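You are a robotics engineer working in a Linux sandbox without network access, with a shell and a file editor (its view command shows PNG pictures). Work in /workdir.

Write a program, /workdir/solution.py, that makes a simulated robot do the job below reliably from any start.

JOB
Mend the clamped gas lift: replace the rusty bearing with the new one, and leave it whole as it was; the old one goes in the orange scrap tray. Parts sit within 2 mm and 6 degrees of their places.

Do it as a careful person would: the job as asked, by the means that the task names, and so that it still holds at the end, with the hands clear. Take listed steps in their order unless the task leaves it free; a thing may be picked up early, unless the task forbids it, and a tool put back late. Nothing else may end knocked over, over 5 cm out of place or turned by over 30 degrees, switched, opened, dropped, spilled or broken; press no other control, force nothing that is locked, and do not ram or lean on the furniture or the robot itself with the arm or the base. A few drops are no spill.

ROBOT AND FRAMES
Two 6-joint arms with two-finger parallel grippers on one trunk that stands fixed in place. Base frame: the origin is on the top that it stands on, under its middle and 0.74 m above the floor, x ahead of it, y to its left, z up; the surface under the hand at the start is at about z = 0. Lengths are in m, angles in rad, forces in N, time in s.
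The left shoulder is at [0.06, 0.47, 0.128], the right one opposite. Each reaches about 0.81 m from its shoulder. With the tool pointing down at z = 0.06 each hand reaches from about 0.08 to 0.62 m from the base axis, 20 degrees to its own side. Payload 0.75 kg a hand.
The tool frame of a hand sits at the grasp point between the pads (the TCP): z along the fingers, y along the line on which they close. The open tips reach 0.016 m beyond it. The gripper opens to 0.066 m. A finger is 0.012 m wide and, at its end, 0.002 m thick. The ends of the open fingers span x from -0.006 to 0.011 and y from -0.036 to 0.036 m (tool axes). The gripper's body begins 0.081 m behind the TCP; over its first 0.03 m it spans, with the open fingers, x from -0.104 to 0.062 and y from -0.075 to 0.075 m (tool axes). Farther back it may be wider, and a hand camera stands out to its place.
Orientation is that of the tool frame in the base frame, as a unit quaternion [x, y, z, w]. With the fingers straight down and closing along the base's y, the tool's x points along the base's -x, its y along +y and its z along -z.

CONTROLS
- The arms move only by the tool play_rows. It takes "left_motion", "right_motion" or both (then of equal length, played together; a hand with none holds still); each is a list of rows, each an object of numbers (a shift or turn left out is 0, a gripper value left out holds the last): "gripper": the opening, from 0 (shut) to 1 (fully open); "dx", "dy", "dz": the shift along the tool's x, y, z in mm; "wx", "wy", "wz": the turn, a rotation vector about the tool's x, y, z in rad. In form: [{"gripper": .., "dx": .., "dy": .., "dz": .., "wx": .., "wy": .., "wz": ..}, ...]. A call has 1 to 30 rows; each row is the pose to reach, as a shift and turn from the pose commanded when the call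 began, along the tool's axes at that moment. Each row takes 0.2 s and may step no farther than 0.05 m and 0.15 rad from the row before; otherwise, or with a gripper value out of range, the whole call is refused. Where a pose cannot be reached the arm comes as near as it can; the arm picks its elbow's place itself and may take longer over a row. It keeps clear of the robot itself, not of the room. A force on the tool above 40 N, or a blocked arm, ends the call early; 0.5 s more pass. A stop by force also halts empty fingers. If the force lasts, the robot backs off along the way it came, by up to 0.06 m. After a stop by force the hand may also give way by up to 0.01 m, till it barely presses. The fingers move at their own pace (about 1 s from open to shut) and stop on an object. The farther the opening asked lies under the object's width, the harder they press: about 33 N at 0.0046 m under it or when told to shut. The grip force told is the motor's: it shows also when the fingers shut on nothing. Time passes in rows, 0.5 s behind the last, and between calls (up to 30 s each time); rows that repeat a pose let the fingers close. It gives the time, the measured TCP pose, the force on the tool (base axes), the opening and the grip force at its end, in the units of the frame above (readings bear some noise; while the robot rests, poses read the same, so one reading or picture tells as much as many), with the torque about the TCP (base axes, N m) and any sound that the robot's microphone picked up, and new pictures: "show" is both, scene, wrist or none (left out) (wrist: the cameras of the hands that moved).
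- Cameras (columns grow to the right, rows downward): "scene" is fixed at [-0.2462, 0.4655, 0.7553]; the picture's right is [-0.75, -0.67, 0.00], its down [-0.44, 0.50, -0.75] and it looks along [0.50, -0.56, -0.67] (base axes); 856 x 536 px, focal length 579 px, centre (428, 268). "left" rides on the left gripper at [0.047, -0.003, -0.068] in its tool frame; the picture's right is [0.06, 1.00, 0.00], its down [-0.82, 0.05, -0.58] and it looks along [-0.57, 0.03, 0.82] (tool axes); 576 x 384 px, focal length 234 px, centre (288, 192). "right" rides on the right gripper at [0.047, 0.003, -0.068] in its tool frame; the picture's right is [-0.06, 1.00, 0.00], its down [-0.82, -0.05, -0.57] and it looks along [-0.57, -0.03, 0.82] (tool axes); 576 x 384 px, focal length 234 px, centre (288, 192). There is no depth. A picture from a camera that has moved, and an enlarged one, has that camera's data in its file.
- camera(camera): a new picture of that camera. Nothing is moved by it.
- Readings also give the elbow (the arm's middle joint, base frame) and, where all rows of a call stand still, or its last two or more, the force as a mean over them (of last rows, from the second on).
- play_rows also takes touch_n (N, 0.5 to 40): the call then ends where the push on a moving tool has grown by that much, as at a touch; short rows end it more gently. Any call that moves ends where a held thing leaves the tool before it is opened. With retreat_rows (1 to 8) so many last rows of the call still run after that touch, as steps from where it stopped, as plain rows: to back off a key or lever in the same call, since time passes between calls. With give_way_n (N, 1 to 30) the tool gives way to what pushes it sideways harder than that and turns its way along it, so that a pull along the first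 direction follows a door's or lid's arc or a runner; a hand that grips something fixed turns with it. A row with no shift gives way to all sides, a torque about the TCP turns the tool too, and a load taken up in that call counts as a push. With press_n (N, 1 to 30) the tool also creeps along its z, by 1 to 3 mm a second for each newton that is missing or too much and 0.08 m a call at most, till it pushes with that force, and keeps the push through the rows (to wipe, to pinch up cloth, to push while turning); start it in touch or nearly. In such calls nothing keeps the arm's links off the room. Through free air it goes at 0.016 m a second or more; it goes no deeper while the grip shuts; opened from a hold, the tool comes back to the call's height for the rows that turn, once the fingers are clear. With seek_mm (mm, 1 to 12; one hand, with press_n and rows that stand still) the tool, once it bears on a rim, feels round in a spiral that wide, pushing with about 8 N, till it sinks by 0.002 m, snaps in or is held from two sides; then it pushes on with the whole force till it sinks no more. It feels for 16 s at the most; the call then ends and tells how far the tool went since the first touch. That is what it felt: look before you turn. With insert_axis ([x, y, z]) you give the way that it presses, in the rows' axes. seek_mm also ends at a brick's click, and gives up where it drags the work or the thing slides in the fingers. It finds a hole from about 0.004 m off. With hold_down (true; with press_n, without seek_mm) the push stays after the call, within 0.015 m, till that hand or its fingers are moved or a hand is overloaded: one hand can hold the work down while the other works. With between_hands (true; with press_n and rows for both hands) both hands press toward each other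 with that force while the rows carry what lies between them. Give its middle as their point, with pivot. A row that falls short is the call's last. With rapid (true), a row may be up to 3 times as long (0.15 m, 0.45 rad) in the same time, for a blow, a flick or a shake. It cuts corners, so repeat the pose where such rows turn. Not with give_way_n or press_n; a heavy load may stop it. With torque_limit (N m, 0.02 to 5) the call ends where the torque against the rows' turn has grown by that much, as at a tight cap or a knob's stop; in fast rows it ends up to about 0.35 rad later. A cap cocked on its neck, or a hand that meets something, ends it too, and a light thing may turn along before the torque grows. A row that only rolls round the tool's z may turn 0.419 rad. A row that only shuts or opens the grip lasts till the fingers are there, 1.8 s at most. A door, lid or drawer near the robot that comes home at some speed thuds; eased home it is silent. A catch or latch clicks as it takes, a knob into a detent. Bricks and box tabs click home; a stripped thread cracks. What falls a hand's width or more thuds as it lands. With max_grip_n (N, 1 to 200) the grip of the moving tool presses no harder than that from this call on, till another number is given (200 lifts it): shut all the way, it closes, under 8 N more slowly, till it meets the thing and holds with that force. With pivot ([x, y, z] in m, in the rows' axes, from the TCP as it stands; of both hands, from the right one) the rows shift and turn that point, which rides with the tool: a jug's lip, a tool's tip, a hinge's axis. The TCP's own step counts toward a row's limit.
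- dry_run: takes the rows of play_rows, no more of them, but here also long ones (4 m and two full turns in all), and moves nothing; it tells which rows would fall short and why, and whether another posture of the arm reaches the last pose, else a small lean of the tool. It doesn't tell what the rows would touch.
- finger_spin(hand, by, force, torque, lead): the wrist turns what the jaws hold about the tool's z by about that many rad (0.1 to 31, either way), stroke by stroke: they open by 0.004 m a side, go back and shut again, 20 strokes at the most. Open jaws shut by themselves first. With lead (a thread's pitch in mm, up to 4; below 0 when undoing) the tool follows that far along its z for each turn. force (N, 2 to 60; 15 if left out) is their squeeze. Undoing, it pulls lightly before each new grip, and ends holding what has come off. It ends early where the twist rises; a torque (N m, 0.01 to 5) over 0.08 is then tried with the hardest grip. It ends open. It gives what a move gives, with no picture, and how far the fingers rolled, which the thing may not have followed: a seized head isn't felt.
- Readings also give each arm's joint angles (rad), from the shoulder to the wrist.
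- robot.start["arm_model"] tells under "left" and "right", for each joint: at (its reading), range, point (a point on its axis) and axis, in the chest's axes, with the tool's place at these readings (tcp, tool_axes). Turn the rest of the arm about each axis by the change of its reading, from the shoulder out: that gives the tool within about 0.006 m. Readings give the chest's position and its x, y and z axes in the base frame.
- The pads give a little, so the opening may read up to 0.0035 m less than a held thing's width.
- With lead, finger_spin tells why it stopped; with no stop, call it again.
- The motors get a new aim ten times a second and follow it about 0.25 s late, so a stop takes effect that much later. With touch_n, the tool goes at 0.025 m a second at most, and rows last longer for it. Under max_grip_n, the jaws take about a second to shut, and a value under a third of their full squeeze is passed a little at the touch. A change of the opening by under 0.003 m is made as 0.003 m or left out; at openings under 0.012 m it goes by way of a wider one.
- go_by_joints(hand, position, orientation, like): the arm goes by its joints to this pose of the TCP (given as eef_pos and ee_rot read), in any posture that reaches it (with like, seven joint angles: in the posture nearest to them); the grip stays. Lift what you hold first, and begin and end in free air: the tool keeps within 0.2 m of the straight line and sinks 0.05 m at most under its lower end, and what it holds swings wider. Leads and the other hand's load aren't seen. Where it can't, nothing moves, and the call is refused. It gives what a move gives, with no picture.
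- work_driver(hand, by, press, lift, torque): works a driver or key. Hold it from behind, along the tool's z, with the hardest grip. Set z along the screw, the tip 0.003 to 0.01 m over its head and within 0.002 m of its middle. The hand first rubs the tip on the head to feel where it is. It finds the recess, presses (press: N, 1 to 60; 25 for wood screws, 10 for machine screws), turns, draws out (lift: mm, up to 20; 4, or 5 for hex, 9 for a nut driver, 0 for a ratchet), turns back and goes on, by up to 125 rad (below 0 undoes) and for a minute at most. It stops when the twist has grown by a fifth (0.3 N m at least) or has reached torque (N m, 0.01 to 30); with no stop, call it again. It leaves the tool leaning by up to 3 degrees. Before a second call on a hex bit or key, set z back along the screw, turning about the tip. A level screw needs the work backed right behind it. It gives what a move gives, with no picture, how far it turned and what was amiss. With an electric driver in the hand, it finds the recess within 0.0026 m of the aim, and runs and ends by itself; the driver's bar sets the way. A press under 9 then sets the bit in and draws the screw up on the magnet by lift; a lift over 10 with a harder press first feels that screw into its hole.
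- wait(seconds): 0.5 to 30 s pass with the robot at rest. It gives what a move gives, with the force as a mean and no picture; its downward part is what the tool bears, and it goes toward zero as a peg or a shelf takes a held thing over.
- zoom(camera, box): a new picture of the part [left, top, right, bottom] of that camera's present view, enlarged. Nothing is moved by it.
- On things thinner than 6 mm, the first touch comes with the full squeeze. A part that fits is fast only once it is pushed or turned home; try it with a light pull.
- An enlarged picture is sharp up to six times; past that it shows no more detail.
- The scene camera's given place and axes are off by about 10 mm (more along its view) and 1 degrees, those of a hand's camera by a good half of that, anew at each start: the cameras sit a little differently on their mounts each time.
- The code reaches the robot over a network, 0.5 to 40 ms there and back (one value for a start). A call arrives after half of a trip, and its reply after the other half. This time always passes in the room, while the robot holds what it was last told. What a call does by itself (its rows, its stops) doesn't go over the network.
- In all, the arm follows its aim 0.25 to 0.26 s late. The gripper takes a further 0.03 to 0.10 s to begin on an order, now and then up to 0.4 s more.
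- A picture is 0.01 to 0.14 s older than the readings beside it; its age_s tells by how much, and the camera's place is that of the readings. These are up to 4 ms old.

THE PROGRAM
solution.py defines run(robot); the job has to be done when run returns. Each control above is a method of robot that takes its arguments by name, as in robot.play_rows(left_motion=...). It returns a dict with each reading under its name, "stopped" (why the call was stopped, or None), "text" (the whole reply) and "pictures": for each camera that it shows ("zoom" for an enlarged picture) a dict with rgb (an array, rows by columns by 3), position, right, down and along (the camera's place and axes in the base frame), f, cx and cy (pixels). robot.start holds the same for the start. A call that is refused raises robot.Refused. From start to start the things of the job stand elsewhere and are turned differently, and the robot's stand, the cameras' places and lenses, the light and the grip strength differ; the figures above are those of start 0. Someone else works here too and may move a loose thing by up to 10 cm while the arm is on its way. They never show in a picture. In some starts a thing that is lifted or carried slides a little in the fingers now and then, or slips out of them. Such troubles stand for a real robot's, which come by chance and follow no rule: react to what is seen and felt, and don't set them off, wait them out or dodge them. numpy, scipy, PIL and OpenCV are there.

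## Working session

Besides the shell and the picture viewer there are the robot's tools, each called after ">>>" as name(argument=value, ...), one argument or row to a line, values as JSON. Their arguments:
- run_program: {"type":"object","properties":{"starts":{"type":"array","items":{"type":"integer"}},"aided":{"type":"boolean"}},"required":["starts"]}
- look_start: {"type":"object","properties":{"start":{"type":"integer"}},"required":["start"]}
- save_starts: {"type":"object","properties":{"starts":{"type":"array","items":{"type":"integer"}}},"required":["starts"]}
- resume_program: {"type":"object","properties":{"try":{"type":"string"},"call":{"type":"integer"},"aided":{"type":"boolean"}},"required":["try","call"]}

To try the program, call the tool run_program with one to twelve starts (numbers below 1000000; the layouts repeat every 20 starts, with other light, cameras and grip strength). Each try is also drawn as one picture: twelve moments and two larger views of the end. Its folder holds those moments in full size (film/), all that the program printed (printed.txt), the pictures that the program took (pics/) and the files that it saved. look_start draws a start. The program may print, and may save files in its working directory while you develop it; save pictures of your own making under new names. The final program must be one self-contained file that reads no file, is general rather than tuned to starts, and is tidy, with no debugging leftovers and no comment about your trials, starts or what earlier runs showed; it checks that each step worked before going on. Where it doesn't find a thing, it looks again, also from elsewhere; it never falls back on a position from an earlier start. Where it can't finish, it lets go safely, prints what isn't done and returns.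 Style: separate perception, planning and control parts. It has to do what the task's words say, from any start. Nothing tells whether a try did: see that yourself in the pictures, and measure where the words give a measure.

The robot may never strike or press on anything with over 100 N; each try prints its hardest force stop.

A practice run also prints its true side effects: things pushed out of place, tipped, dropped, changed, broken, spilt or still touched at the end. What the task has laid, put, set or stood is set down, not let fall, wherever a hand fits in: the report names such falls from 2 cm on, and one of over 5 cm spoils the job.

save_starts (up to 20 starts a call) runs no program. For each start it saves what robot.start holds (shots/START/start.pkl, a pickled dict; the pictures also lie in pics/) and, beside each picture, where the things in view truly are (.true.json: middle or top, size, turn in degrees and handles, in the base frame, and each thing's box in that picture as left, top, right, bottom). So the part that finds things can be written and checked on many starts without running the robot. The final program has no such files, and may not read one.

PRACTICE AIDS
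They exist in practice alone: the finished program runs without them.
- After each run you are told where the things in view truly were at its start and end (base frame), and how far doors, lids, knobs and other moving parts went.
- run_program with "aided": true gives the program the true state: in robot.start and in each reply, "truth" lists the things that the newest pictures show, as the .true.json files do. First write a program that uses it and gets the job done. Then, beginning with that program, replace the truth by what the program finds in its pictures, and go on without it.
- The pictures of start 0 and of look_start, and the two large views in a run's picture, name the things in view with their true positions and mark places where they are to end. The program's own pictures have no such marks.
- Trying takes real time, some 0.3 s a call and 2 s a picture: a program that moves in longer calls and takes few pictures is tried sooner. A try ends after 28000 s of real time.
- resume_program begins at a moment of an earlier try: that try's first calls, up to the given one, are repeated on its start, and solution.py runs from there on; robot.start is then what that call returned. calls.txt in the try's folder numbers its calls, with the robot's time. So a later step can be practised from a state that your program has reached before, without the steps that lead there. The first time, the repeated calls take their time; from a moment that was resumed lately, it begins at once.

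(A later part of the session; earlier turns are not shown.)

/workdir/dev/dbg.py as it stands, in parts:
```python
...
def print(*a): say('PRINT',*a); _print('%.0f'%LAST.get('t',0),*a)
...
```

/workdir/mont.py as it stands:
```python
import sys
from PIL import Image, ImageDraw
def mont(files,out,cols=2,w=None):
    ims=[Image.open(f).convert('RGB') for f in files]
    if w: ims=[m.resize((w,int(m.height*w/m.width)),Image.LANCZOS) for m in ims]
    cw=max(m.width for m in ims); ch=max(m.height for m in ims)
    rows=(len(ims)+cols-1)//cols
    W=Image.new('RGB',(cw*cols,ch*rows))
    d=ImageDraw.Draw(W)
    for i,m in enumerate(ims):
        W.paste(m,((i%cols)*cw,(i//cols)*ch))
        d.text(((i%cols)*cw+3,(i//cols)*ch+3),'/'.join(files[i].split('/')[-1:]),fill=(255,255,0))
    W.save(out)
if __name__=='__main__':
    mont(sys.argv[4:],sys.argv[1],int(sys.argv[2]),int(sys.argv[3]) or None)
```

```bash
cd /workdir; cat > dev/lg.sh <<'E'
#!/bin/bash
# lg.sh run t0 t1
awk -v a=$2 -v b=$3 '$1+0>=a && $1+0<=b' /workdir/runs/$1/log.txt | grep -v "paint_share\|T leaflet\|T orange\|T rubber" | sed 's/  */ /g' | cut -c1-${4:-210}
E
chmod +x dev/lg.sh; dev/lg.sh 020_start4 150 215;  echo; dev/lg.sh 020_start4 375 432
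```

```text
 150.0 #105 T cushion ring [0.3, -0.05, 0.222] tilt 1
 150.0 #106 pic 26 at [299.2 -53. 218.9]
 150.0 #106 find_round [299.1 -52.3 223.9] 0.005 0.005 -> <[299.2 -51.6 223.9] tilt 0.0 sh 0.68>
 150.0 #106 check_grip right -> [ 3.6 -0.1 -3.7]
 150.0 #106 LAY_ASIDE right
 152.7 #108 T cushion ring [0.17, -0.158, 0.25] tilt 2
 152.7 #108 SET_DOWN right [ 170. -160. -1.1] az90
 155.8 #109 T cushion ring [0.172, -0.16, 0.016] tilt 1
 155.8 #109 settle 1 [[-0.3 0.8 -233.1] [0.6 0.6 0.6]] bias [-0. -0.9 0.5]
 157.3 #110 T cushion ring [0.172, -0.161, 0.011] tilt 2
 158.9 #111 T cushion ring [0.174, -0.159, 0.009] tilt 1
 160.6 #112 T cushion ring [0.174, -0.159, 0.004] tilt 1
 162.2 #113 T cushion ring [0.175, -0.16, 0.005] tilt 1
 164.3 #114 T cushion ring [0.175, -0.16, 0.004] tilt 0
 164.3 #114 sink False [[0.1 2.2 1.2] [-0.5 0.5 -1.1] [-1.3 0.4 0.0] [-1.2 -1.6 -3.4] [-1.8 -2.2 -6.2]] off [ 1.8 2.2 22.6] at [ 171.8 -157.8 -0.5] F [-2.9, -5.6, 9.8]
 168.7 #118 pic 27 at [ 172.7 -159.6 32.6]
 168.7 #118 find_round [ 171.8 -157.8 4.5] 0.008 0.010 -> <[ 172.7 -161. 7.2] tilt 0.0 sh 0.96>
 168.7 #118 REMOVE right thrust washer
 168.7 #118 TAKE_OFF right thrust washer
 172.6 #119 HOVER right thrust washer [299.2 -51.7 181.1] az80
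 175.2 #121 settle 2 [[2.8 0.2 -54.0] [-1.0 1.9 1.4] [-0.4 0.4 0.1]] bias [-0.5 0.1 1. ]
 175.2 #122 pic 28 at [300. -52.8 196.1]
 175.2 #122 find_round [299.2 -51.7 181.1] 0.006 0.008 -> <[299.4 -51.8 181.2] tilt 0.0 sh 0.90>
 175.2 #122 hover -> <[299.4 -51.8 181.2] tilt 0.0 sh 0.90>
 175.2 #122 GRASP right thrust washer [299.4 -51.8 181.2] az80 False
 181.5 #127 settle 5 [[-0.9 -0.1 -19.4] [1.3 -0.1 -1.3] [-0.3 0.2 -1.3] [0.7 -0.5 0.5] [0.7 -0.4 0.5] [0.5 -0.3 0.4]] bias [ 0.3 -0.1 0.4]
 182.7 #128 T thrust washer [0.3, -0.05, 0.182] tilt 1
 182.7 #128 grip 25.5 32.8 at [298.5 -52.3 176.5]
 182.7 #128 grasp -> [299.2 -52.8 176.7]
 185.8 #129 T thrust washer [0.301, -0.05, 0.219] tilt 2
 185.8 #130 T rusty bearing [0.3, -0.05, 0.177] tilt 1
 185.8 #130 pic 29 at [300.1 -53.7 213.8]
 185.8 #130 find_round [300.1 -53.3 218.1] 0.005 0.005 -> <[300.3 -51.9 218. ] tilt 0.0 sh 0.62>
 185.8 #130 check_grip right -> [ 3.6 -0.1 -2.7]
 185.8 #130 LAY_ASIDE right
 188.5 #132 T thrust washer [0.203, -0.196, 0.254] tilt 1
 188.5 #132 SET_DOWN right [ 200. -200. -1.1] az83
 191.4 #133 T thrust washer [0.204, -0.199, 0.016] tilt 1
 191.4 #133 settle 1 [[-3.7 -0.6 -238.6] [-1.2 0.8 0.4]] bias [-0.2 0.1 0.5]
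 192.9 #134 T thrust washer [0.204, -0.199, 0.01] tilt 2
 194.3 #135 T thrust washer [0.204, -0.197, 0.008] tilt 1
 196.1 #136 T thrust washer [0.204, -0.198, 0.004] tilt 1
 197.7 #137 T thrust washer [0.205, -0.196, 0.004] tilt 1
 199.8 #138 T thrust washer [0.206, -0.193, 0.004] tilt 1
 199.8 #138 sink False [[-0.3 1.1 1.5] [-0.4 -1.4 -0.5] [-0.4 -0.1 -0.1] [-1.1 -2.5 -4.3] [-2.7 -6.1 -8.2]] off [ 2.7 6.1 24.8] at [ 202.7 -193.9 -1.3] F [-2.0, -2.3, 10.8]
 202.2 #139 T thrust washer [0.206, -0.193, 0.002] tilt 0
 205.1 #142 pic 30 at [ 203. -194.4 30.1]
 205.1 #142 find_round [ 202.7 -193.9 1.7] 0.008 0.010 -> <[ 204.1 -193.9 1.7] tilt 0.0 sh 0.97>
 210.3 #143 MEASURE_LIFT left rusty bearing [299.2 -51.7 205.1]

 375.6 #255 T thrust washer [0.3, -0.05, 0.181] tilt 1
 376.8 #256 HOVER right thrust washer [299.2 -51.7 181.1] az80
 377.9 #257 settle 1 [[0.5 2.2 18.2] [-0.8 0.1 0.2]] bias [ 0. -0.9 1.1]
 377.9 #258 pic 56 at [300.1 -52.1 196. ]
 377.9 #258 find_round [299.2 -51.7 181.1] 0.006 0.008 -> <[299.3 -51.2 181.7] tilt 0.0 sh 0.93>
 377.9 #258 hover -> <[299.3 -51.2 181.7] tilt 0.0 sh 0.93>
 377.9 #258 seated thrust washer -> True
 377.9 #258 MOUNT right cushion ring
 377.9 #258 seated cushion ring -> False
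 377.9 #258 FETCH right cushion ring
 377.9 #258 PICK_UP right cushion ring
 377.9 #258 SEARCH right cushion ring
 380.6 #260 T thrust washer [0.3, -0.05, 0.171] tilt 1
 380.6 #260 pic 57 at [ 172.1 -160.9 251.2]
 380.6 #260 spot_part -> [[176.9, -162.4, 7.2], [174.1, -10.7, 7.2], [164.2, 36.1, 7.2], [192.5, 29.0, 7.2]]
 380.6 #261 pic 58 at [ 172.1 -160.9 251.2]
 380.6 #261 find_round [ 176.9 -162.4 7.2] 0.005 0.020 -> <[ 176.2 -162.3 5.7] tilt 4.3 sh 1.00>
 380.6 #262 stance right [ 176.2 -162.3 2.2] 0.034 cushion ring -> az89
 385.8 #265 pic 59 at [ 177.5 -163.4 69.9]
 385.8 #265 find_round [ 176.2 -162.3 7.2] 0.020 0.020 -> <[ 173.1 -161. 6.8] tilt 5.4 sh 1.00>
 385.8 #265 HOVER right cushion ring [ 173.1 -161. 6.8] az89
 396.2 #268 settle 3 [[-4.4 2.3 -48.1] [1.5 1.9 -3.1] [-2.3 -0.8 -0.6] [-0.4 -0.7 -0.2]] bias [-0.7 -0.6 -0.9]
 396.2 #269 pic 60 at [ 173.9 -161. 22.2]
 396.2 #269 find_round [ 173.1 -161. 6.8] 0.006 0.008 -> <[ 172.4 -160.7 7.3] tilt 0.0 sh 0.99>
 396.2 #269 hover -> <[ 172.4 -160.7 7.3] tilt 0.0 sh 0.99>
 396.2 #269 GRASP right cushion ring [ 172.4 -160.7 7.3] az89 False
 400.5 #272 settle 3 [[-1.4 -0.6 -19.9] [-0.9 -0.1 0.6] [-1.1 0.1 0.9] [0.2 0.0 0.8]] bias [-1.3 -0.7 -0.1]
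 401.6 #273 T cushion ring [0.175, -0.159, 0.004] tilt 0
 401.6 #273 grip 18.6 32.6 at [ 172.1 -160.8 1.8]
 403.8 #275 PRINT A mishap with the cushion ring: the fingers missed it
 403.8 #275 RECOVER right cushion ring
 403.8 #275 MOUNT right cushion ring
 403.8 #275 seated cushion ring -> False
 403.8 #275 FETCH right cushion ring
 403.8 #275 PICK_UP right cushion ring
 403.8 #275 SEARCH right cushion ring
 406.8 #277 pic 61 at [ 173.9 -163.6 250.6]
 406.8 #277 spot_part -> [[177.6, -160.9, 7.2], [174.7, -10.9, 7.2], [191.7, 30.1, 7.2], [248.3, 21.6, 7.2]]
 406.8 #278 pic 62 at [ 173.9 -163.6 250.6]
 406.8 #278 find_round [ 177.6 -160.9 7.2] 0.005 0.020 -> <[ 176.6 -161.7 4.4] tilt 2.9 sh 1.00>
 406.8 #279 stance right [ 176.6 -161.7 2.2] 0.034 cushion ring -> az89
 412.0 #282 pic 63 at [ 177.4 -164.4 67.8]
 412.0 #282 find_round [ 176.6 -161.7 7.2] 0.020 0.020 -> <[ 173.6 -160.6 7.1] tilt 5.1 sh 1.00>
 412.0 #282 HOVER right cushion ring [ 173.6 -160.6 7.1] az89
 419.5 #283 settle 1 [[-3.8 3.7 -45.7] [0.4 1.2 1.8]] bias [-1.2 -0.2 0.6]
 419.5 #284 pic 64 at [ 173.2 -162.4 20.7]
 419.5 #284 find_round [ 173.6 -160.6 7.1] 0.006 0.008 -> <[ 172.6 -160.1 7.3] tilt 0.0 sh 0.99>
 419.5 #284 hover -> <[ 172.6 -160.1 7.3] tilt 0.0 sh 0.99>
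 419.5 #284 GRASP right cushion ring [ 172.6 -160.1 7.3] az89 False
 427.1 #290 settle 6 [[-0.6 1.3 -18.4] [1.1 1.1 0.8] [-0.9 -1.5 -1.5] [-0.1 -1.2 -1.1] [0.8 0.2 0.1] [-0.4 0.8 0.1] [-0.5 0.0 0.1]] bias [-0.9 0.1 0.6]
 428.3 #291 T cushion ring [0.176, -0.159, 0.004] tilt 1
 428.3 #291 grip 18.6 33.4 at [ 173. -161.2 2.3]
 429.4 #292 T cushion ring [0.176, -0.159, 0.004] tilt 0
 430.5 #293 PRINT A mishap with the cushion ring: the fingers missed it
 430.5 #293 RECOVER right cushion ring
 430.5 #293 MOUNT right cushion ring
 430.5 #293 seated cushion ring -> False
 430.5 #293 FETCH right cushion ring
 430.5 #293 PICK_UP right cushion ring
 430.5 #293 SEARCH right cushion ring
```

```bash
cd /workdir; python3 mont.py m.png 5 380 $(ls runs/020_start4/*cushion*.png | head -10) $(ls runs/020_start0/*cushion*.png | head -15)
```

```text
(no output)
```

View /workdir/m.png

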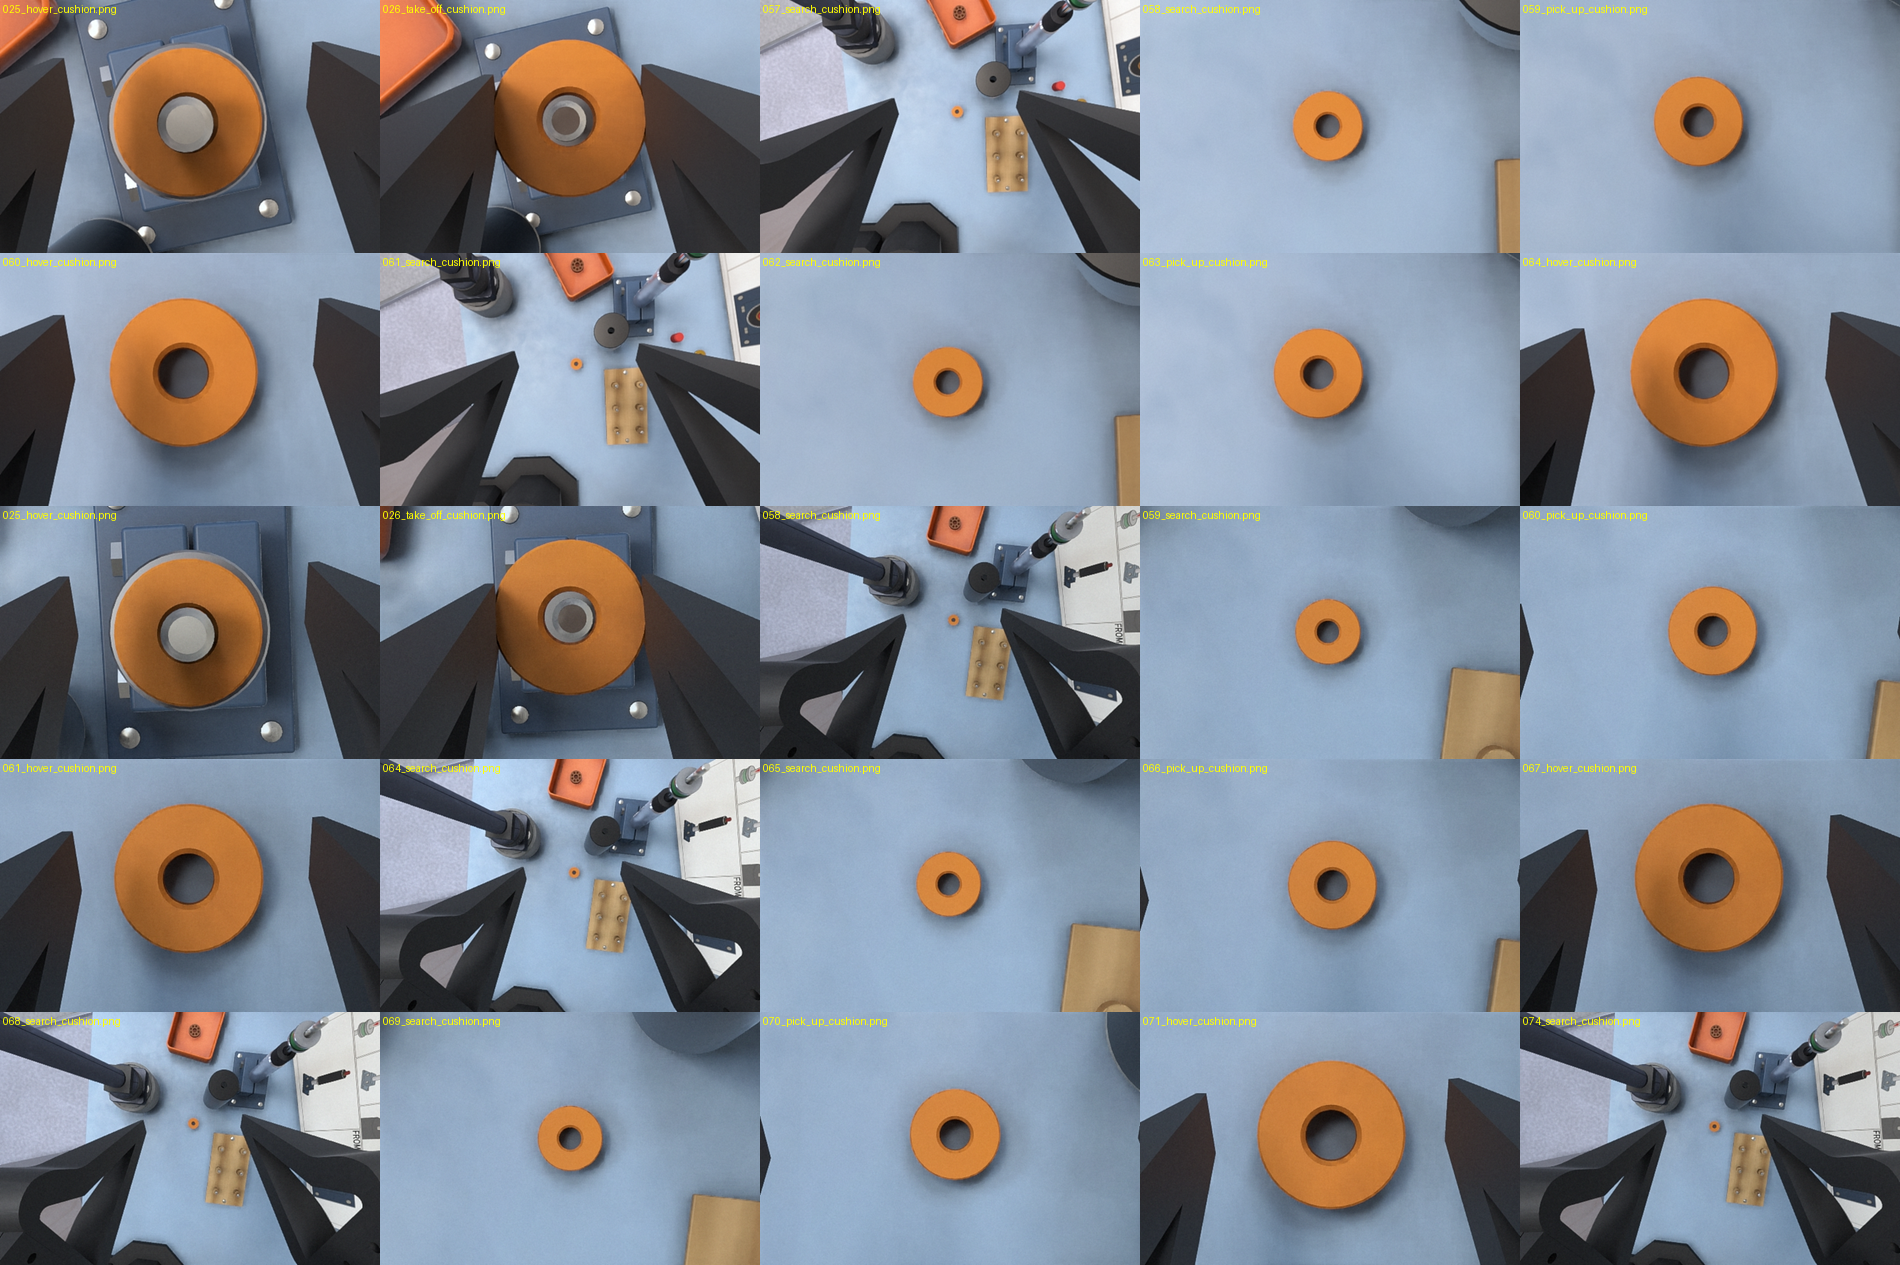

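```bash
cd /workdir; python3 mont.py m.png 5 380 $(ls runs/020_start[039]/*thread*.png | head -0) $(grep -h -B0 "pic" /dev/null) $(python3 - <<'E'
import re,glob
for r in ('020_start0','020_start3','020_start9'):
    L=open(f'runs/{r}/log.txt').read(); i=L.index('MOUNT right cushion'); j=L.index('MOUNT right outer')
    for m in re.finditer(r'pic (\d+) ',L[i:j]):
        f=glob.glob(f'runs/{r}/%03d_*.png'%int(m.group(1)))[0]
        if 'thread' in f or 'take_off' in f: print(f)
E
); grep -h "grip [0-9]" runs/020_start*/log.txt | awk '{printf "%s ", $4} END{print ""}'; dev/lg.sh 020_start0 615 720 | grep -v " T "
```

```text
17.3 22.7 48.1 23.5 27.8 23.8 24.3 25.9 20.0 18.6 20.0 19.7 19.7 22.1 47.8 21.1 17.3 17.7 22.6 48.0 23.6 27.6 23.6 24.5 25.7 18.6 18.6 18.6 18.6 18.6 18.6 17.5 22.7 48.3 23.8 27.6 23.8 24.5 23.4 25.5 19.9 19.9 23.8 0.0 48.3 22.7 17.5 17.7 21.2 49.0 23.5 25.5 23.5 24.6 25.5 18.6 18.6 18.3 18.6 18.6 18.6 17.6 22.7 48.2 24.0 27.9 23.8 17.9 21.3 49.0 22.1 25.8 23.8 24.6 25.5 19.0 19.0 19.0 20.2 48.7 48.7 
 616.1 #416 LOOK_ON_ROD right cushion ring
 619.0 #419 pic 88 at [255. 40. 217.6]
 619.0 #419 find_round [254.4 40.4 195.1] 0.004 0.014 -> <[254.1 40.4 201.1] tilt 0.0 sh 0.96>
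 619.0 #419 MOUNT right cushion ring
 619.0 #419 seated cushion ring -> False
 619.0 #419 FETCH right cushion ring
 619.0 #419 TAKE_OFF right cushion ring
 620.7 #420 HOVER right cushion ring [254.4 40.4 201.1] az89
 622.1 #421 settle 1 [[-0.3 -0.5 -33.9] [-0.6 -1.1 2.1]] bias [-1.1 0.2 -1. ]
 622.1 #422 pic 89 at [255.3 41.1 214.2]
 622.1 #422 find_round [254.4 40.4 201.1] 0.006 0.008 -> <[254.4 40.9 201.1] tilt 0.0 sh 0.98>
 622.1 #422 hover -> <[254.4 40.9 201.1] tilt 0.0 sh 0.98>
 622.1 #422 GRASP right cushion ring [254.4 40.9 201.1] az89 False
 624.0 #423 settle 1 [[-0.9 -1.2 -18.1] [0.5 -0.1 1.0]] bias [-0.9 0.2 -0.7]
 625.1 #424 grip 22.1 33.0 at [254.1 39.9 195.1]
 625.1 #424 grasp -> [254.4 39.9 196.1]
 627.0 #426 pic 90 at [254.8 39. 214.3]
 627.0 #426 find_round [254.5 39.6 219. ] 0.005 0.005 -> <[254.8 40.5 219.5] tilt 0.0 sh 0.66>
 627.0 #426 check_grip right -> [ 3.8 -0. -3.7]
 627.0 #426 THREAD right
 628.7 #428 pic 91 at [254.5 39.6 251.1]
 628.7 #428 find_round [254.4 39.8 255.8] 0.005 0.005 -> <[254.2 41.2 254.9] tilt 0.0 sh 0.65>
 628.7 #428 check_grip right -> [ 3.3 -0.2 -2.5]
 630.4 #429 settle 1 [[0.2 -0.8 -39.9] [0.5 -0.2 2.2]] bias [-0.7 0.1 0.3]
 630.4 #430 pic 92 at [254.1 38.6 209.1]
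 630.4 #430 find_round [254.1 39. 214. ] 0.005 0.005 -> <[253.9 40.2 212.7] tilt 0.0 sh 0.62>
 630.4 #430 check_grip right -> [ 3.2 -0.3 -2.4]
 634.1 #433 settle 3 [[0.6 0.3 -2.6] [-0.0 -0.7 1.6] [0.4 -0.4 2.4] [0.2 0.1 0.5]] bias [-0.5 -0. 1.7]
 639.1 #436 sink True [[0.2 -0.7 -1.3] [0.2 -0.8 -1.8] [0.5 -0.8 -1.7]] off [-0.5 0.8 1.7] at [254.2 39.7 197.2] F [-2.6, -1.1, -8.4]
 643.6 #438 sink False [[0.5 -1.0 -4.1] [0.1 -1.0 -9.7]] off [-0.1 1. 16.4] at [254.5 39.8 192.8] F [-2.3, -3.1, -0.2]
 645.9 #440 HOVER right cushion ring [254.4 40.4 183.1] az89
 647.0 #441 settle 1 [[-0.3 2.4 6.2] [-0.6 1.0 -2.9]] bias [-0.7 0.3 0.2]
 647.0 #442 pic 93 at [255. 38.9 201.1]
 647.0 #442 find_round [254.4 40.4 183.1] 0.006 0.008 -> <[254.2 40.6 184.2] tilt 0.0 sh 1.00>
 647.0 #442 hover -> <[254.2 40.6 184.2] tilt 0.0 sh 1.00>
 647.0 #442 seated cushion ring -> True
 647.0 #442 MOUNT right outer tube
 647.0 #442 seated outer tube -> False
 647.0 #442 FETCH right outer tube
 647.0 #442 PICK_UP right outer tube
 647.0 #442 SEARCH right outer tube
 649.3 #444 pic 94 at [181.5 -6.6 248. ]
 649.3 #444 spot_part -> [[179.5, -6.7, 114.5], [61.0, -2.5, 114.5], [-5.5, -107.5, 114.5], [15.3, -13.9, 114.5]]
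 649.3 #445 pic 95 at [181.5 -6.6 248. ]
 649.3 #445 find_round [179.5 -6.7 114.5] 0.005 0.020 -> <[179.9 -6.7 114.7] tilt 1.1 sh 1.00>
 649.3 #446 stance right [179.9 -6.7 66.5] 0.056 outer tube -> az95
 659.3 #449 pic 96 at [180.4 -8.5 175.1]
 659.3 #449 find_round [179.9 -6.7 114.5] 0.020 0.020 -> <[180.2 -7.2 114.3] tilt 0.0 sh 1.00>
 659.3 #449 HOVER right outer tube [180.2 -7.2 114.3] az95
 660.8 #450 settle 1 [[-0.2 1.3 -45.8] [-1.5 0.3 0.3]] bias [-1.2 0.4 0.3]
 660.8 #451 pic 97 at [181.9 -7.9 129.1]
 660.8 #451 find_round [180.2 -7.2 114.3] 0.006 0.008 -> <[180.4 -7.4 114.6] tilt 0.0 sh 1.00>
 660.8 #451 hover -> <[180.4 -7.4 114.6] tilt 0.0 sh 1.00>
 660.8 #451 GRASP right outer tube [180.4 -7.4 114.6] az95 False
 664.7 #452 settle 1 [[-1.4 -0.6 -62.5] [-0.7 -0.1 -0.5]] bias [-1.5 0.4 0.1]
 666.4 #453 grip 47.8 32.6 at [180.3 -7.7 67.3]
 666.4 #453 grasp -> [180.5 -8.4 66.6]
 668.3 #454 pick_up -> True
 668.3 #454 THREAD right
 671.7 #456 pic 98 at [254.9 37.9 312. ]
 671.7 #456 find_round [254.7 38.4 359.5] 0.005 0.005 -> <[255. 38.9 359.8] tilt 0.0 sh 0.91>
 671.7 #456 check_grip right -> [ 24.6 0.3 -40.9]
 673.4 #457 settle 1 [[-0.8 1.7 -31.7] [-0.1 -0.9 0.2]] bias [-1.5 0.1 0.2]
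 689.8 #465 sink True [[-1.1 -1.1 1.1] [-1.3 -1.3 1.7] [-0.8 -1.3 0.6] [-0.2 -0.0 -0.6] [-0.6 0.2 -0.4] [-0.0 -0.0 -1.1] [-0.0 0.6 -2.1] [0.1 1.1 -3.0]] off [-0.1 -1.1 3. ] at [253.9 38.5 165.3] F [2.5, 4.4, -1
 689.8 #466 pic 99 at [254.3 38.1 165.3]
 689.8 #466 find_round [253.9 38.5 213.3] 0.005 0.005 -> <[254.6 39. 213. ] tilt 0.0 sh 0.88>
 689.8 #466 check_grip right -> [ 24.2 0.3 -41.1]
 699.6 #474 settle 8 [[-0.2 1.9 -7.9] [-0.0 1.3 -3.0] [0.2 1.5 -2.0] [0.4 1.4 -1.3] [0.3 1.1 -0.7] [-0.0 0.9 -1.9] [0.5 0.5 -1.7] [-0.4 -0.3 -2.5] [-0.6 -0.4 -2.1]] bias [-1.3 2.2 -6.7]
 706.2 #478 sink False [[-0.6 -0.3 -1.4] [-0.7 -0.7 -0.6] [-0.7 -0.5 -3.8] [-0.8 -0.6 -5.9]] off [0.8 0.6 5.9] at [254.9 40.6 152.3] F [-3.0, -7.8, -0.5]
 706.2 #479 pic 100 at [255. 40. 152.5]
 706.2 #479 find_round [254.9 40.6 200.3] 0.005 0.005 -> <[255.2 40.7 200.2] tilt 0.0 sh 0.85>
 706.2 #479 check_grip right -> [ 24.6 0.3 -40.8]
 707.7 #480 settle 1 [[-0.9 -0.5 4.9] [0.1 -0.4 -0.2]] bias [-1.3 2. -6.7]
 713.0 #483 sink False [[0.4 -1.0 -1.4] [-0.5 -1.1 -2.3] [-0.6 -1.2 -5.9]] off [0.6 1.2 5.9] at [254.7 40.7 152.3] F [-2.1, -6.5, 2.2]
 713.0 #484 pic 101 at [254.7 40.1 152.6]
 713.0 #484 find_round [254.7 40.7 200.3] 0.005 0.005 -> <[254.8 40.9 200.3] tilt 0.0 sh 0.85>
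 713.0 #484 check_grip right -> [ 24.6 0.3 -40.8]
 719.6 #489 settle 5 [[-0.7 0.3 4.8] [-0.8 -0.1 3.8] [0.1 0.3 3.7] [-0.6 0.3 2.1] [-0.3 0.5 0.9] [-0.3 -0.3 0.2]] bias [-2. 2.3 -1.3]
```

View /workdir/m.png

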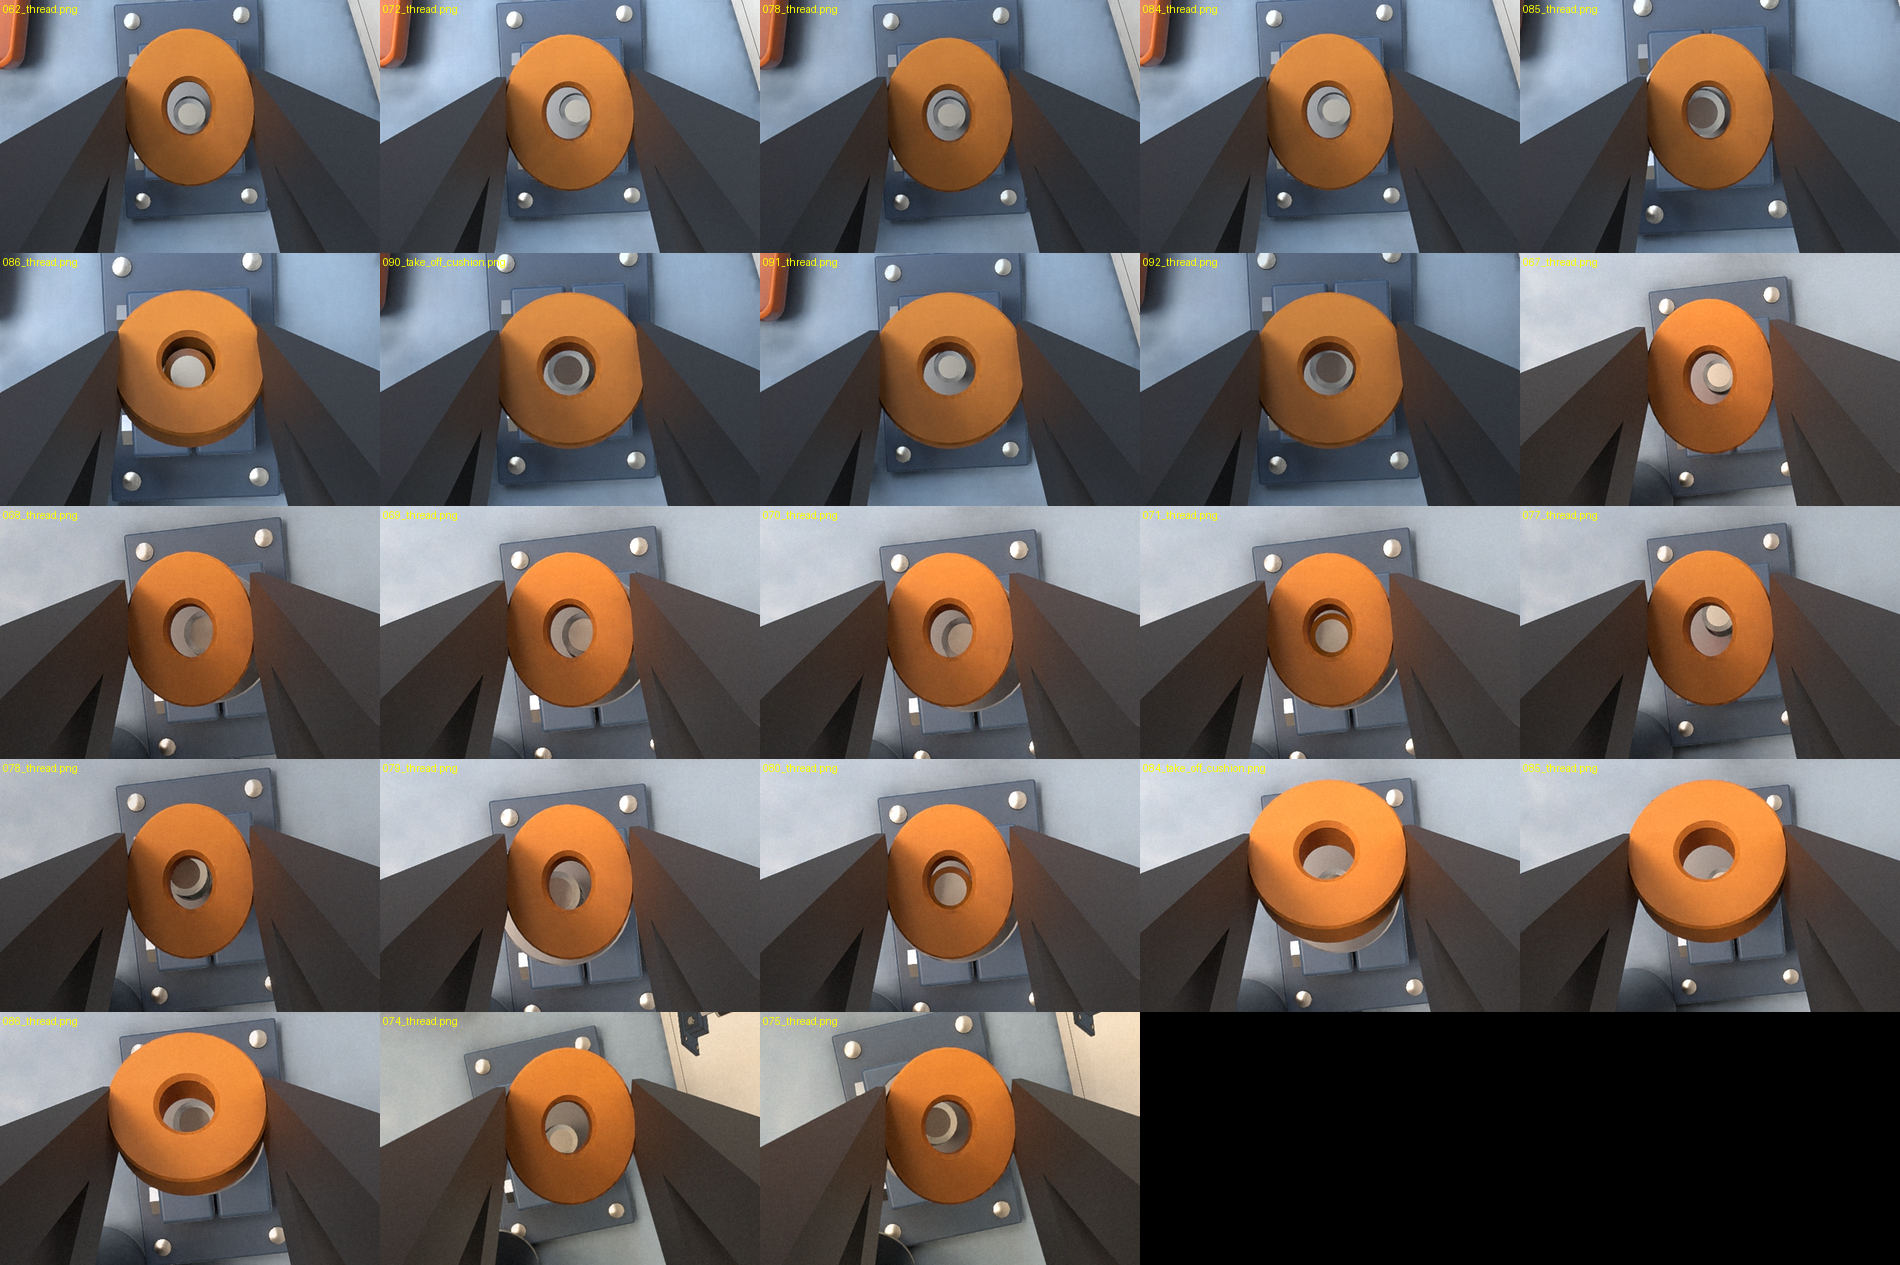

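```bash
cd /workdir; grep -n "T outer" runs/020_start2/log.txt | cut -c1-120 | tail -12; grep -n "thud" runs/020_start*/log.txt | cut -c1-200; dev/lg.sh 020_start9 505 601 | grep -v "T [^o]"; dev/lg.sh 020_start7 268 290
```

```text
140: 127.8 #89          T outer tube [0.192, -0.118, 0.296] tilt 1
142: 130.6 #90           T outer tube [0.192, -0.121, 0.078] tilt 1
143: 131.7 #91           T outer tube [0.193, -0.119, 0.074] tilt 1
145: 133.3 #92           T outer tube [0.193, -0.118, 0.071] tilt 1
146: 135.1 #93           T outer tube [0.192, -0.117, 0.069] tilt 1
147: 137.0 #94           T outer tube [0.193, -0.115, 0.068] tilt 1
149: 138.2 #95           T outer tube [0.19, -0.118, 0.067] tilt 6
150: 139.3 #96           T outer tube [0.189, -0.119, 0.067] tilt 6
151: 141.9 #97           T outer tube [0.183, -0.114, 0.064] tilt 11
499: 437.0 #296           T outer tube [0.183, -0.113, 0.064] tilt 11
528: 459.8 #309           T outer tube [0.136, -0.027, 0.026] tilt 90
529: 459.8 #310           T outer tube [0.137, -0.027, 0.025] tilt 90
runs/020_start2/log.txt:527: 459.8 #309     !! play_rows {'heard': 'thud'}
 506.1 #329 pic 77 at [ 199.1 -176.3 248.4]
 506.1 #329 spot_part -> [[192.4, -193.9, 131.5], [20.4, -32.9, 131.5], [56.4, -58.9, 131.5], [412.4, -263.9, 131.5]]
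 506.1 #330 pic 78 at [ 199.1 -176.3 248.4]
 506.1 #330 find_round [ 192.4 -193.9 131.5] 0.005 0.020 -> <[ 192.4 -195.8 125.6] tilt 11.5 sh 1.00>
 506.1 #331 stance right [ 192.4 -195.3 83.5] 0.056 outer tube -> az84
 519.0 #334 pic 79 at [ 191.3 -197.6 189.2]
 519.0 #334 find_round [ 192.4 -195.3 131.5] 0.020 0.020 -> <[ 191.5 -194.5 124.2] tilt 0.0 sh 1.00>
 519.0 #334 HOVER right outer tube [ 191.5 -194.5 124.2] az84
 520.7 #335 settle 1 [[0.2 3.1 -50.0] [0.5 1.8 2.5]] bias [-2.7 -1.5 1.1]
 520.7 #336 pic 80 at [ 191.2 -196.8 136.5]
 520.7 #336 find_round [ 191.5 -194.5 124.2] 0.006 0.008 -> <[ 191.7 -193.5 124.6] tilt 0.0 sh 1.00>
 520.7 #336 hover -> <[ 191.7 -193.5 124.6] tilt 0.0 sh 1.00>
 520.7 #336 GRASP right outer tube [ 191.7 -193.5 124.6] az84 False
 524.2 #337 T outer tube [0.196, -0.179, 0.064] tilt 11
 526.6 #339 settle 3 [[0.3 2.3 -59.9] [2.7 -1.4 -1.6] [0.8 -0.2 -1.0] [0.6 -0.1 -0.8]] bias [-0.8 -2.1 -0.1]
 528.3 #340 grip 48.7 26.5 at [ 191.6 -193.7 77.9]
 528.3 #340 grasp -> [ 191.6 -194.5 76.6]
 530.2 #341 T outer tube [0.194, -0.18, 0.089] tilt 10
 530.2 #341 pick_up -> True
 530.2 #341 THREAD right
 533.4 #342 T outer tube [0.252, -0.088, 0.292] tilt 10
 533.4 #343 pic 81 at [ 248.7 -106.3 306. ]
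 533.4 #343 find_round [ 248.7 -105.6 354.4] 0.005 0.005 -> <[ 248.6 -100.7 353.1] tilt 0.0 sh 0.95>
 533.4 #343 check_grip right -> [ 28. -1.1 -38.4]
 535.0 #344 T outer tube [0.254, -0.091, 0.275] tilt 9
 535.0 #344 settle 1 [[1.1 -3.2 -16.5] [-0.5 -0.4 -0.6]] bias [-1. -2.3 -0.3]
 537.1 #345 T outer tube [0.252, -0.092, 0.269] tilt 9
 537.1 #345 sink False [[0.6 -0.3 -8.6]] off [ -0.6 0.3 112.2] at [ 249.2 -109.1 283.7] F [-0.6, 1.0, 4.0]
 537.1 #345 RECOVER right outer tube
 537.1 #345 LAY_ASIDE right
 538.9 #347 T outer tube [0.205, -0.164, 0.292] tilt 8
 538.9 #347 SET_DOWN right [ 199.9 -180. 0. ] az84
 541.7 #348 T outer tube [0.202, -0.167, 0.073] tilt 8
 542.8 #349 T outer tube [0.202, -0.167, 0.071] tilt 8
 542.8 #349 settle 2 [[-1.6 1.0 -221.5] [1.3 1.8 -2.4] [0.8 1.9 -0.8]] bias [-0.3 -0.7 -1.7]
 544.6 #350 T outer tube [0.201, -0.166, 0.067] tilt 8
 546.3 #351 T outer tube [0.203, -0.165, 0.068] tilt 7
 546.3 #351 sink False [[1.8 1.2 -0.5] [0.0 -1.1 -4.5]] off [-0. 1.1 34.3] at [ 199.9 -178.9 82.3] F [-3.5, -3.2, 1.2]
 547.5 #352 T outer tube [0.2, -0.165, 0.066] tilt 10
 548.6 #353 T outer tube [0.201, -0.165, 0.066] tilt 9
 551.4 #354 T outer tube [0.197, -0.165, 0.064] tilt 13
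 551.4 #355 pic 82 at [ 200.6 -178.5 155.8]
 551.4 #355 find_round [ 199.9 -178.9 130.3] 0.008 0.010 -> <[ 193. -178.7 136.4] tilt 0.0 sh 0.47>
 551.4 #355 seated outer tube -> False
 551.4 #355 FETCH right outer tube
 551.4 #355 PICK_UP right outer tube
 551.4 #355 SEARCH right outer tube
 553.6 #357 pic 83 at [ 201.6 -177.2 245.1]
 553.6 #357 spot_part -> [[186.9, -176.9, 130.3], [19.9, -31.9, 130.3], [55.9, -62.9, 130.3], [330.9, -262.9, 130.3]]
 553.6 #358 pic 84 at [ 201.6 -177.2 245.2]
 553.6 #358 find_round [ 186.9 -176.9 130.3] 0.005 0.020 -> <[ 185.6 -177.1 125.6] tilt 12.4 sh 1.00>
 553.6 #359 stance right [ 185.8 -177. 82.3] 0.056 outer tube -> az87
 566.1 #362 pic 85 at [ 186. -176. 188.9]
 566.1 #362 find_round [ 185.8 -177. 130.3] 0.020 0.020 -> <[ 186.3 -175.4 124.1] tilt 0.0 sh 1.00>
 566.1 #362 HOVER right outer tube [ 186.3 -175.4 124.1] az87
 567.7 #363 settle 1 [[0.3 0.7 -49.8] [0.9 -1.2 2.3]] bias [ 0.1 -1.1 -0.6]
 567.7 #364 pic 86 at [ 185.5 -174.5 136.4]
 567.7 #364 find_round [ 186.3 -175.4 124.1] 0.006 0.008 -> <[ 186.8 -174.8 124.8] tilt 0.0 sh 0.96>
 567.7 #364 hover -> <[ 186.8 -174.8 124.8] tilt 0.0 sh 0.96>
 567.7 #364 GRASP right outer tube [ 186.8 -174.8 124.8] az87 False
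 571.2 #365 T outer tube [0.196, -0.164, 0.065] tilt 13
 573.5 #367 T outer tube [0.195, -0.163, 0.065] tilt 13
 573.5 #367 settle 3 [[1.2 -1.3 -59.7] [-1.3 0.1 0.8] [-0.8 -0.1 0.7] [-0.2 -0.7 0.4]] bias [-0.8 -1.4 0. ]
 575.1 #368 T outer tube [0.192, -0.16, 0.065] tilt 10
 575.1 #368 grip 48.7 27.7 at [ 187. -174.9 76.5]
 575.1 #368 grasp -> [ 186.7 -175.8 76.8]
 577.3 #369 T outer tube [0.19, -0.162, 0.092] tilt 9
 577.3 #369 pick_up -> True
 577.3 #369 THREAD right
 580.4 #370 T outer tube [0.253, -0.09, 0.292] tilt 8
 580.4 #371 pic 87 at [ 248.4 -107.4 304.3]
 580.4 #371 find_round [ 248.4 -106.8 352.6] 0.005 0.005 -> <[ 247.8 -101.5 347.9] tilt 0.0 sh 0.46>
 580.4 #371 RECOVER right outer tube
 580.4 #371 LAY_ASIDE right
 582.5 #373 T outer tube [0.205, -0.162, 0.293] tilt 8
 582.5 #373 SET_DOWN right [ 199.9 -180. 0. ] az84
 585.2 #374 T outer tube [0.206, -0.165, 0.08] tilt 9
 586.4 #375 T outer tube [0.204, -0.167, 0.075] tilt 9
 586.4 #375 settle 2 [[-0.7 -1.2 -220.0] [-1.5 -1.1 -6.8] [0.8 1.8 -1.9]] bias [-1. -1. -3.8]
 587.9 #376 T outer tube [0.203, -0.168, 0.07] tilt 8
 589.4 #377 T outer tube [0.204, -0.165, 0.068] tilt 9
 591.2 #378 T outer tube [0.205, -0.164, 0.068] tilt 8
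 593.3 #379 T outer tube [0.206, -0.162, 0.068] tilt 6
 593.3 #379 sink False [[1.6 1.6 1.3] [1.4 -0.5 -1.2] [-0.1 -1.8 -4.0] [-1.3 -3.5 -8.1]] off [ 1.3 3.5 30.9] at [ 201.2 -176.5 79. ] F [-0.8, -3.9, 5.8]
 595.3 #380 T outer tube [0.142, -0.257, 0.032] tilt 83
 596.5 #381 T outer tube [0.097, -0.244, 0.025] tilt 90
 599.0 #382 T outer tube [0.123, -0.254, 0.025] tilt 90
 599.0 #383 pic 88 at [ 201.3 -176.4 151.3]
 599.0 #383 find_round [ 201.2 -176.5 127. ] 0.008 0.010 -> <[ 208. -176.9 133.7] tilt 0.0 sh 0.50>
 599.0 #383 seated outer tube -> False
 599.0 #383 FETCH right outer tube
 599.0 #383 PICK_UP right outer tube
 599.0 #383 SEARCH right outer tube
 275.5 #184 pic 44 at [ 224.6 -303.4 71.9]
 275.5 #184 find_round [ 226. -303.9 11.8] 0.020 0.020 -> <[ 222.1 -308.7 9.4] tilt 3.5 sh 1.00>
 275.5 #184 HOVER right new bearing [ 222.1 -308.7 9.4] az15
 282.3 #185 !! play_rows {'right hand out of reach, approached as far as the arm can': "row 2 (row 2: the arm would meet the robot's body; short by 0.004 m and 0.0 rad)"}
 283.0 #186 settle 0 [[-2.5 -5.3 -47.5]] bias [-0.5 0.1 0.1]
 283.0 #186 PRINT A mishap with the new bearing: right hand out of reach, approached as far as the arm can
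 283.0 #186 RECOVER right new bearing
 283.0 #186 MOUNT right new bearing
 283.0 #186 seated new bearing -> False
 283.0 #186 FETCH right new bearing
 283.0 #186 PICK_UP right new bearing
 283.0 #186 SEARCH right new bearing
```

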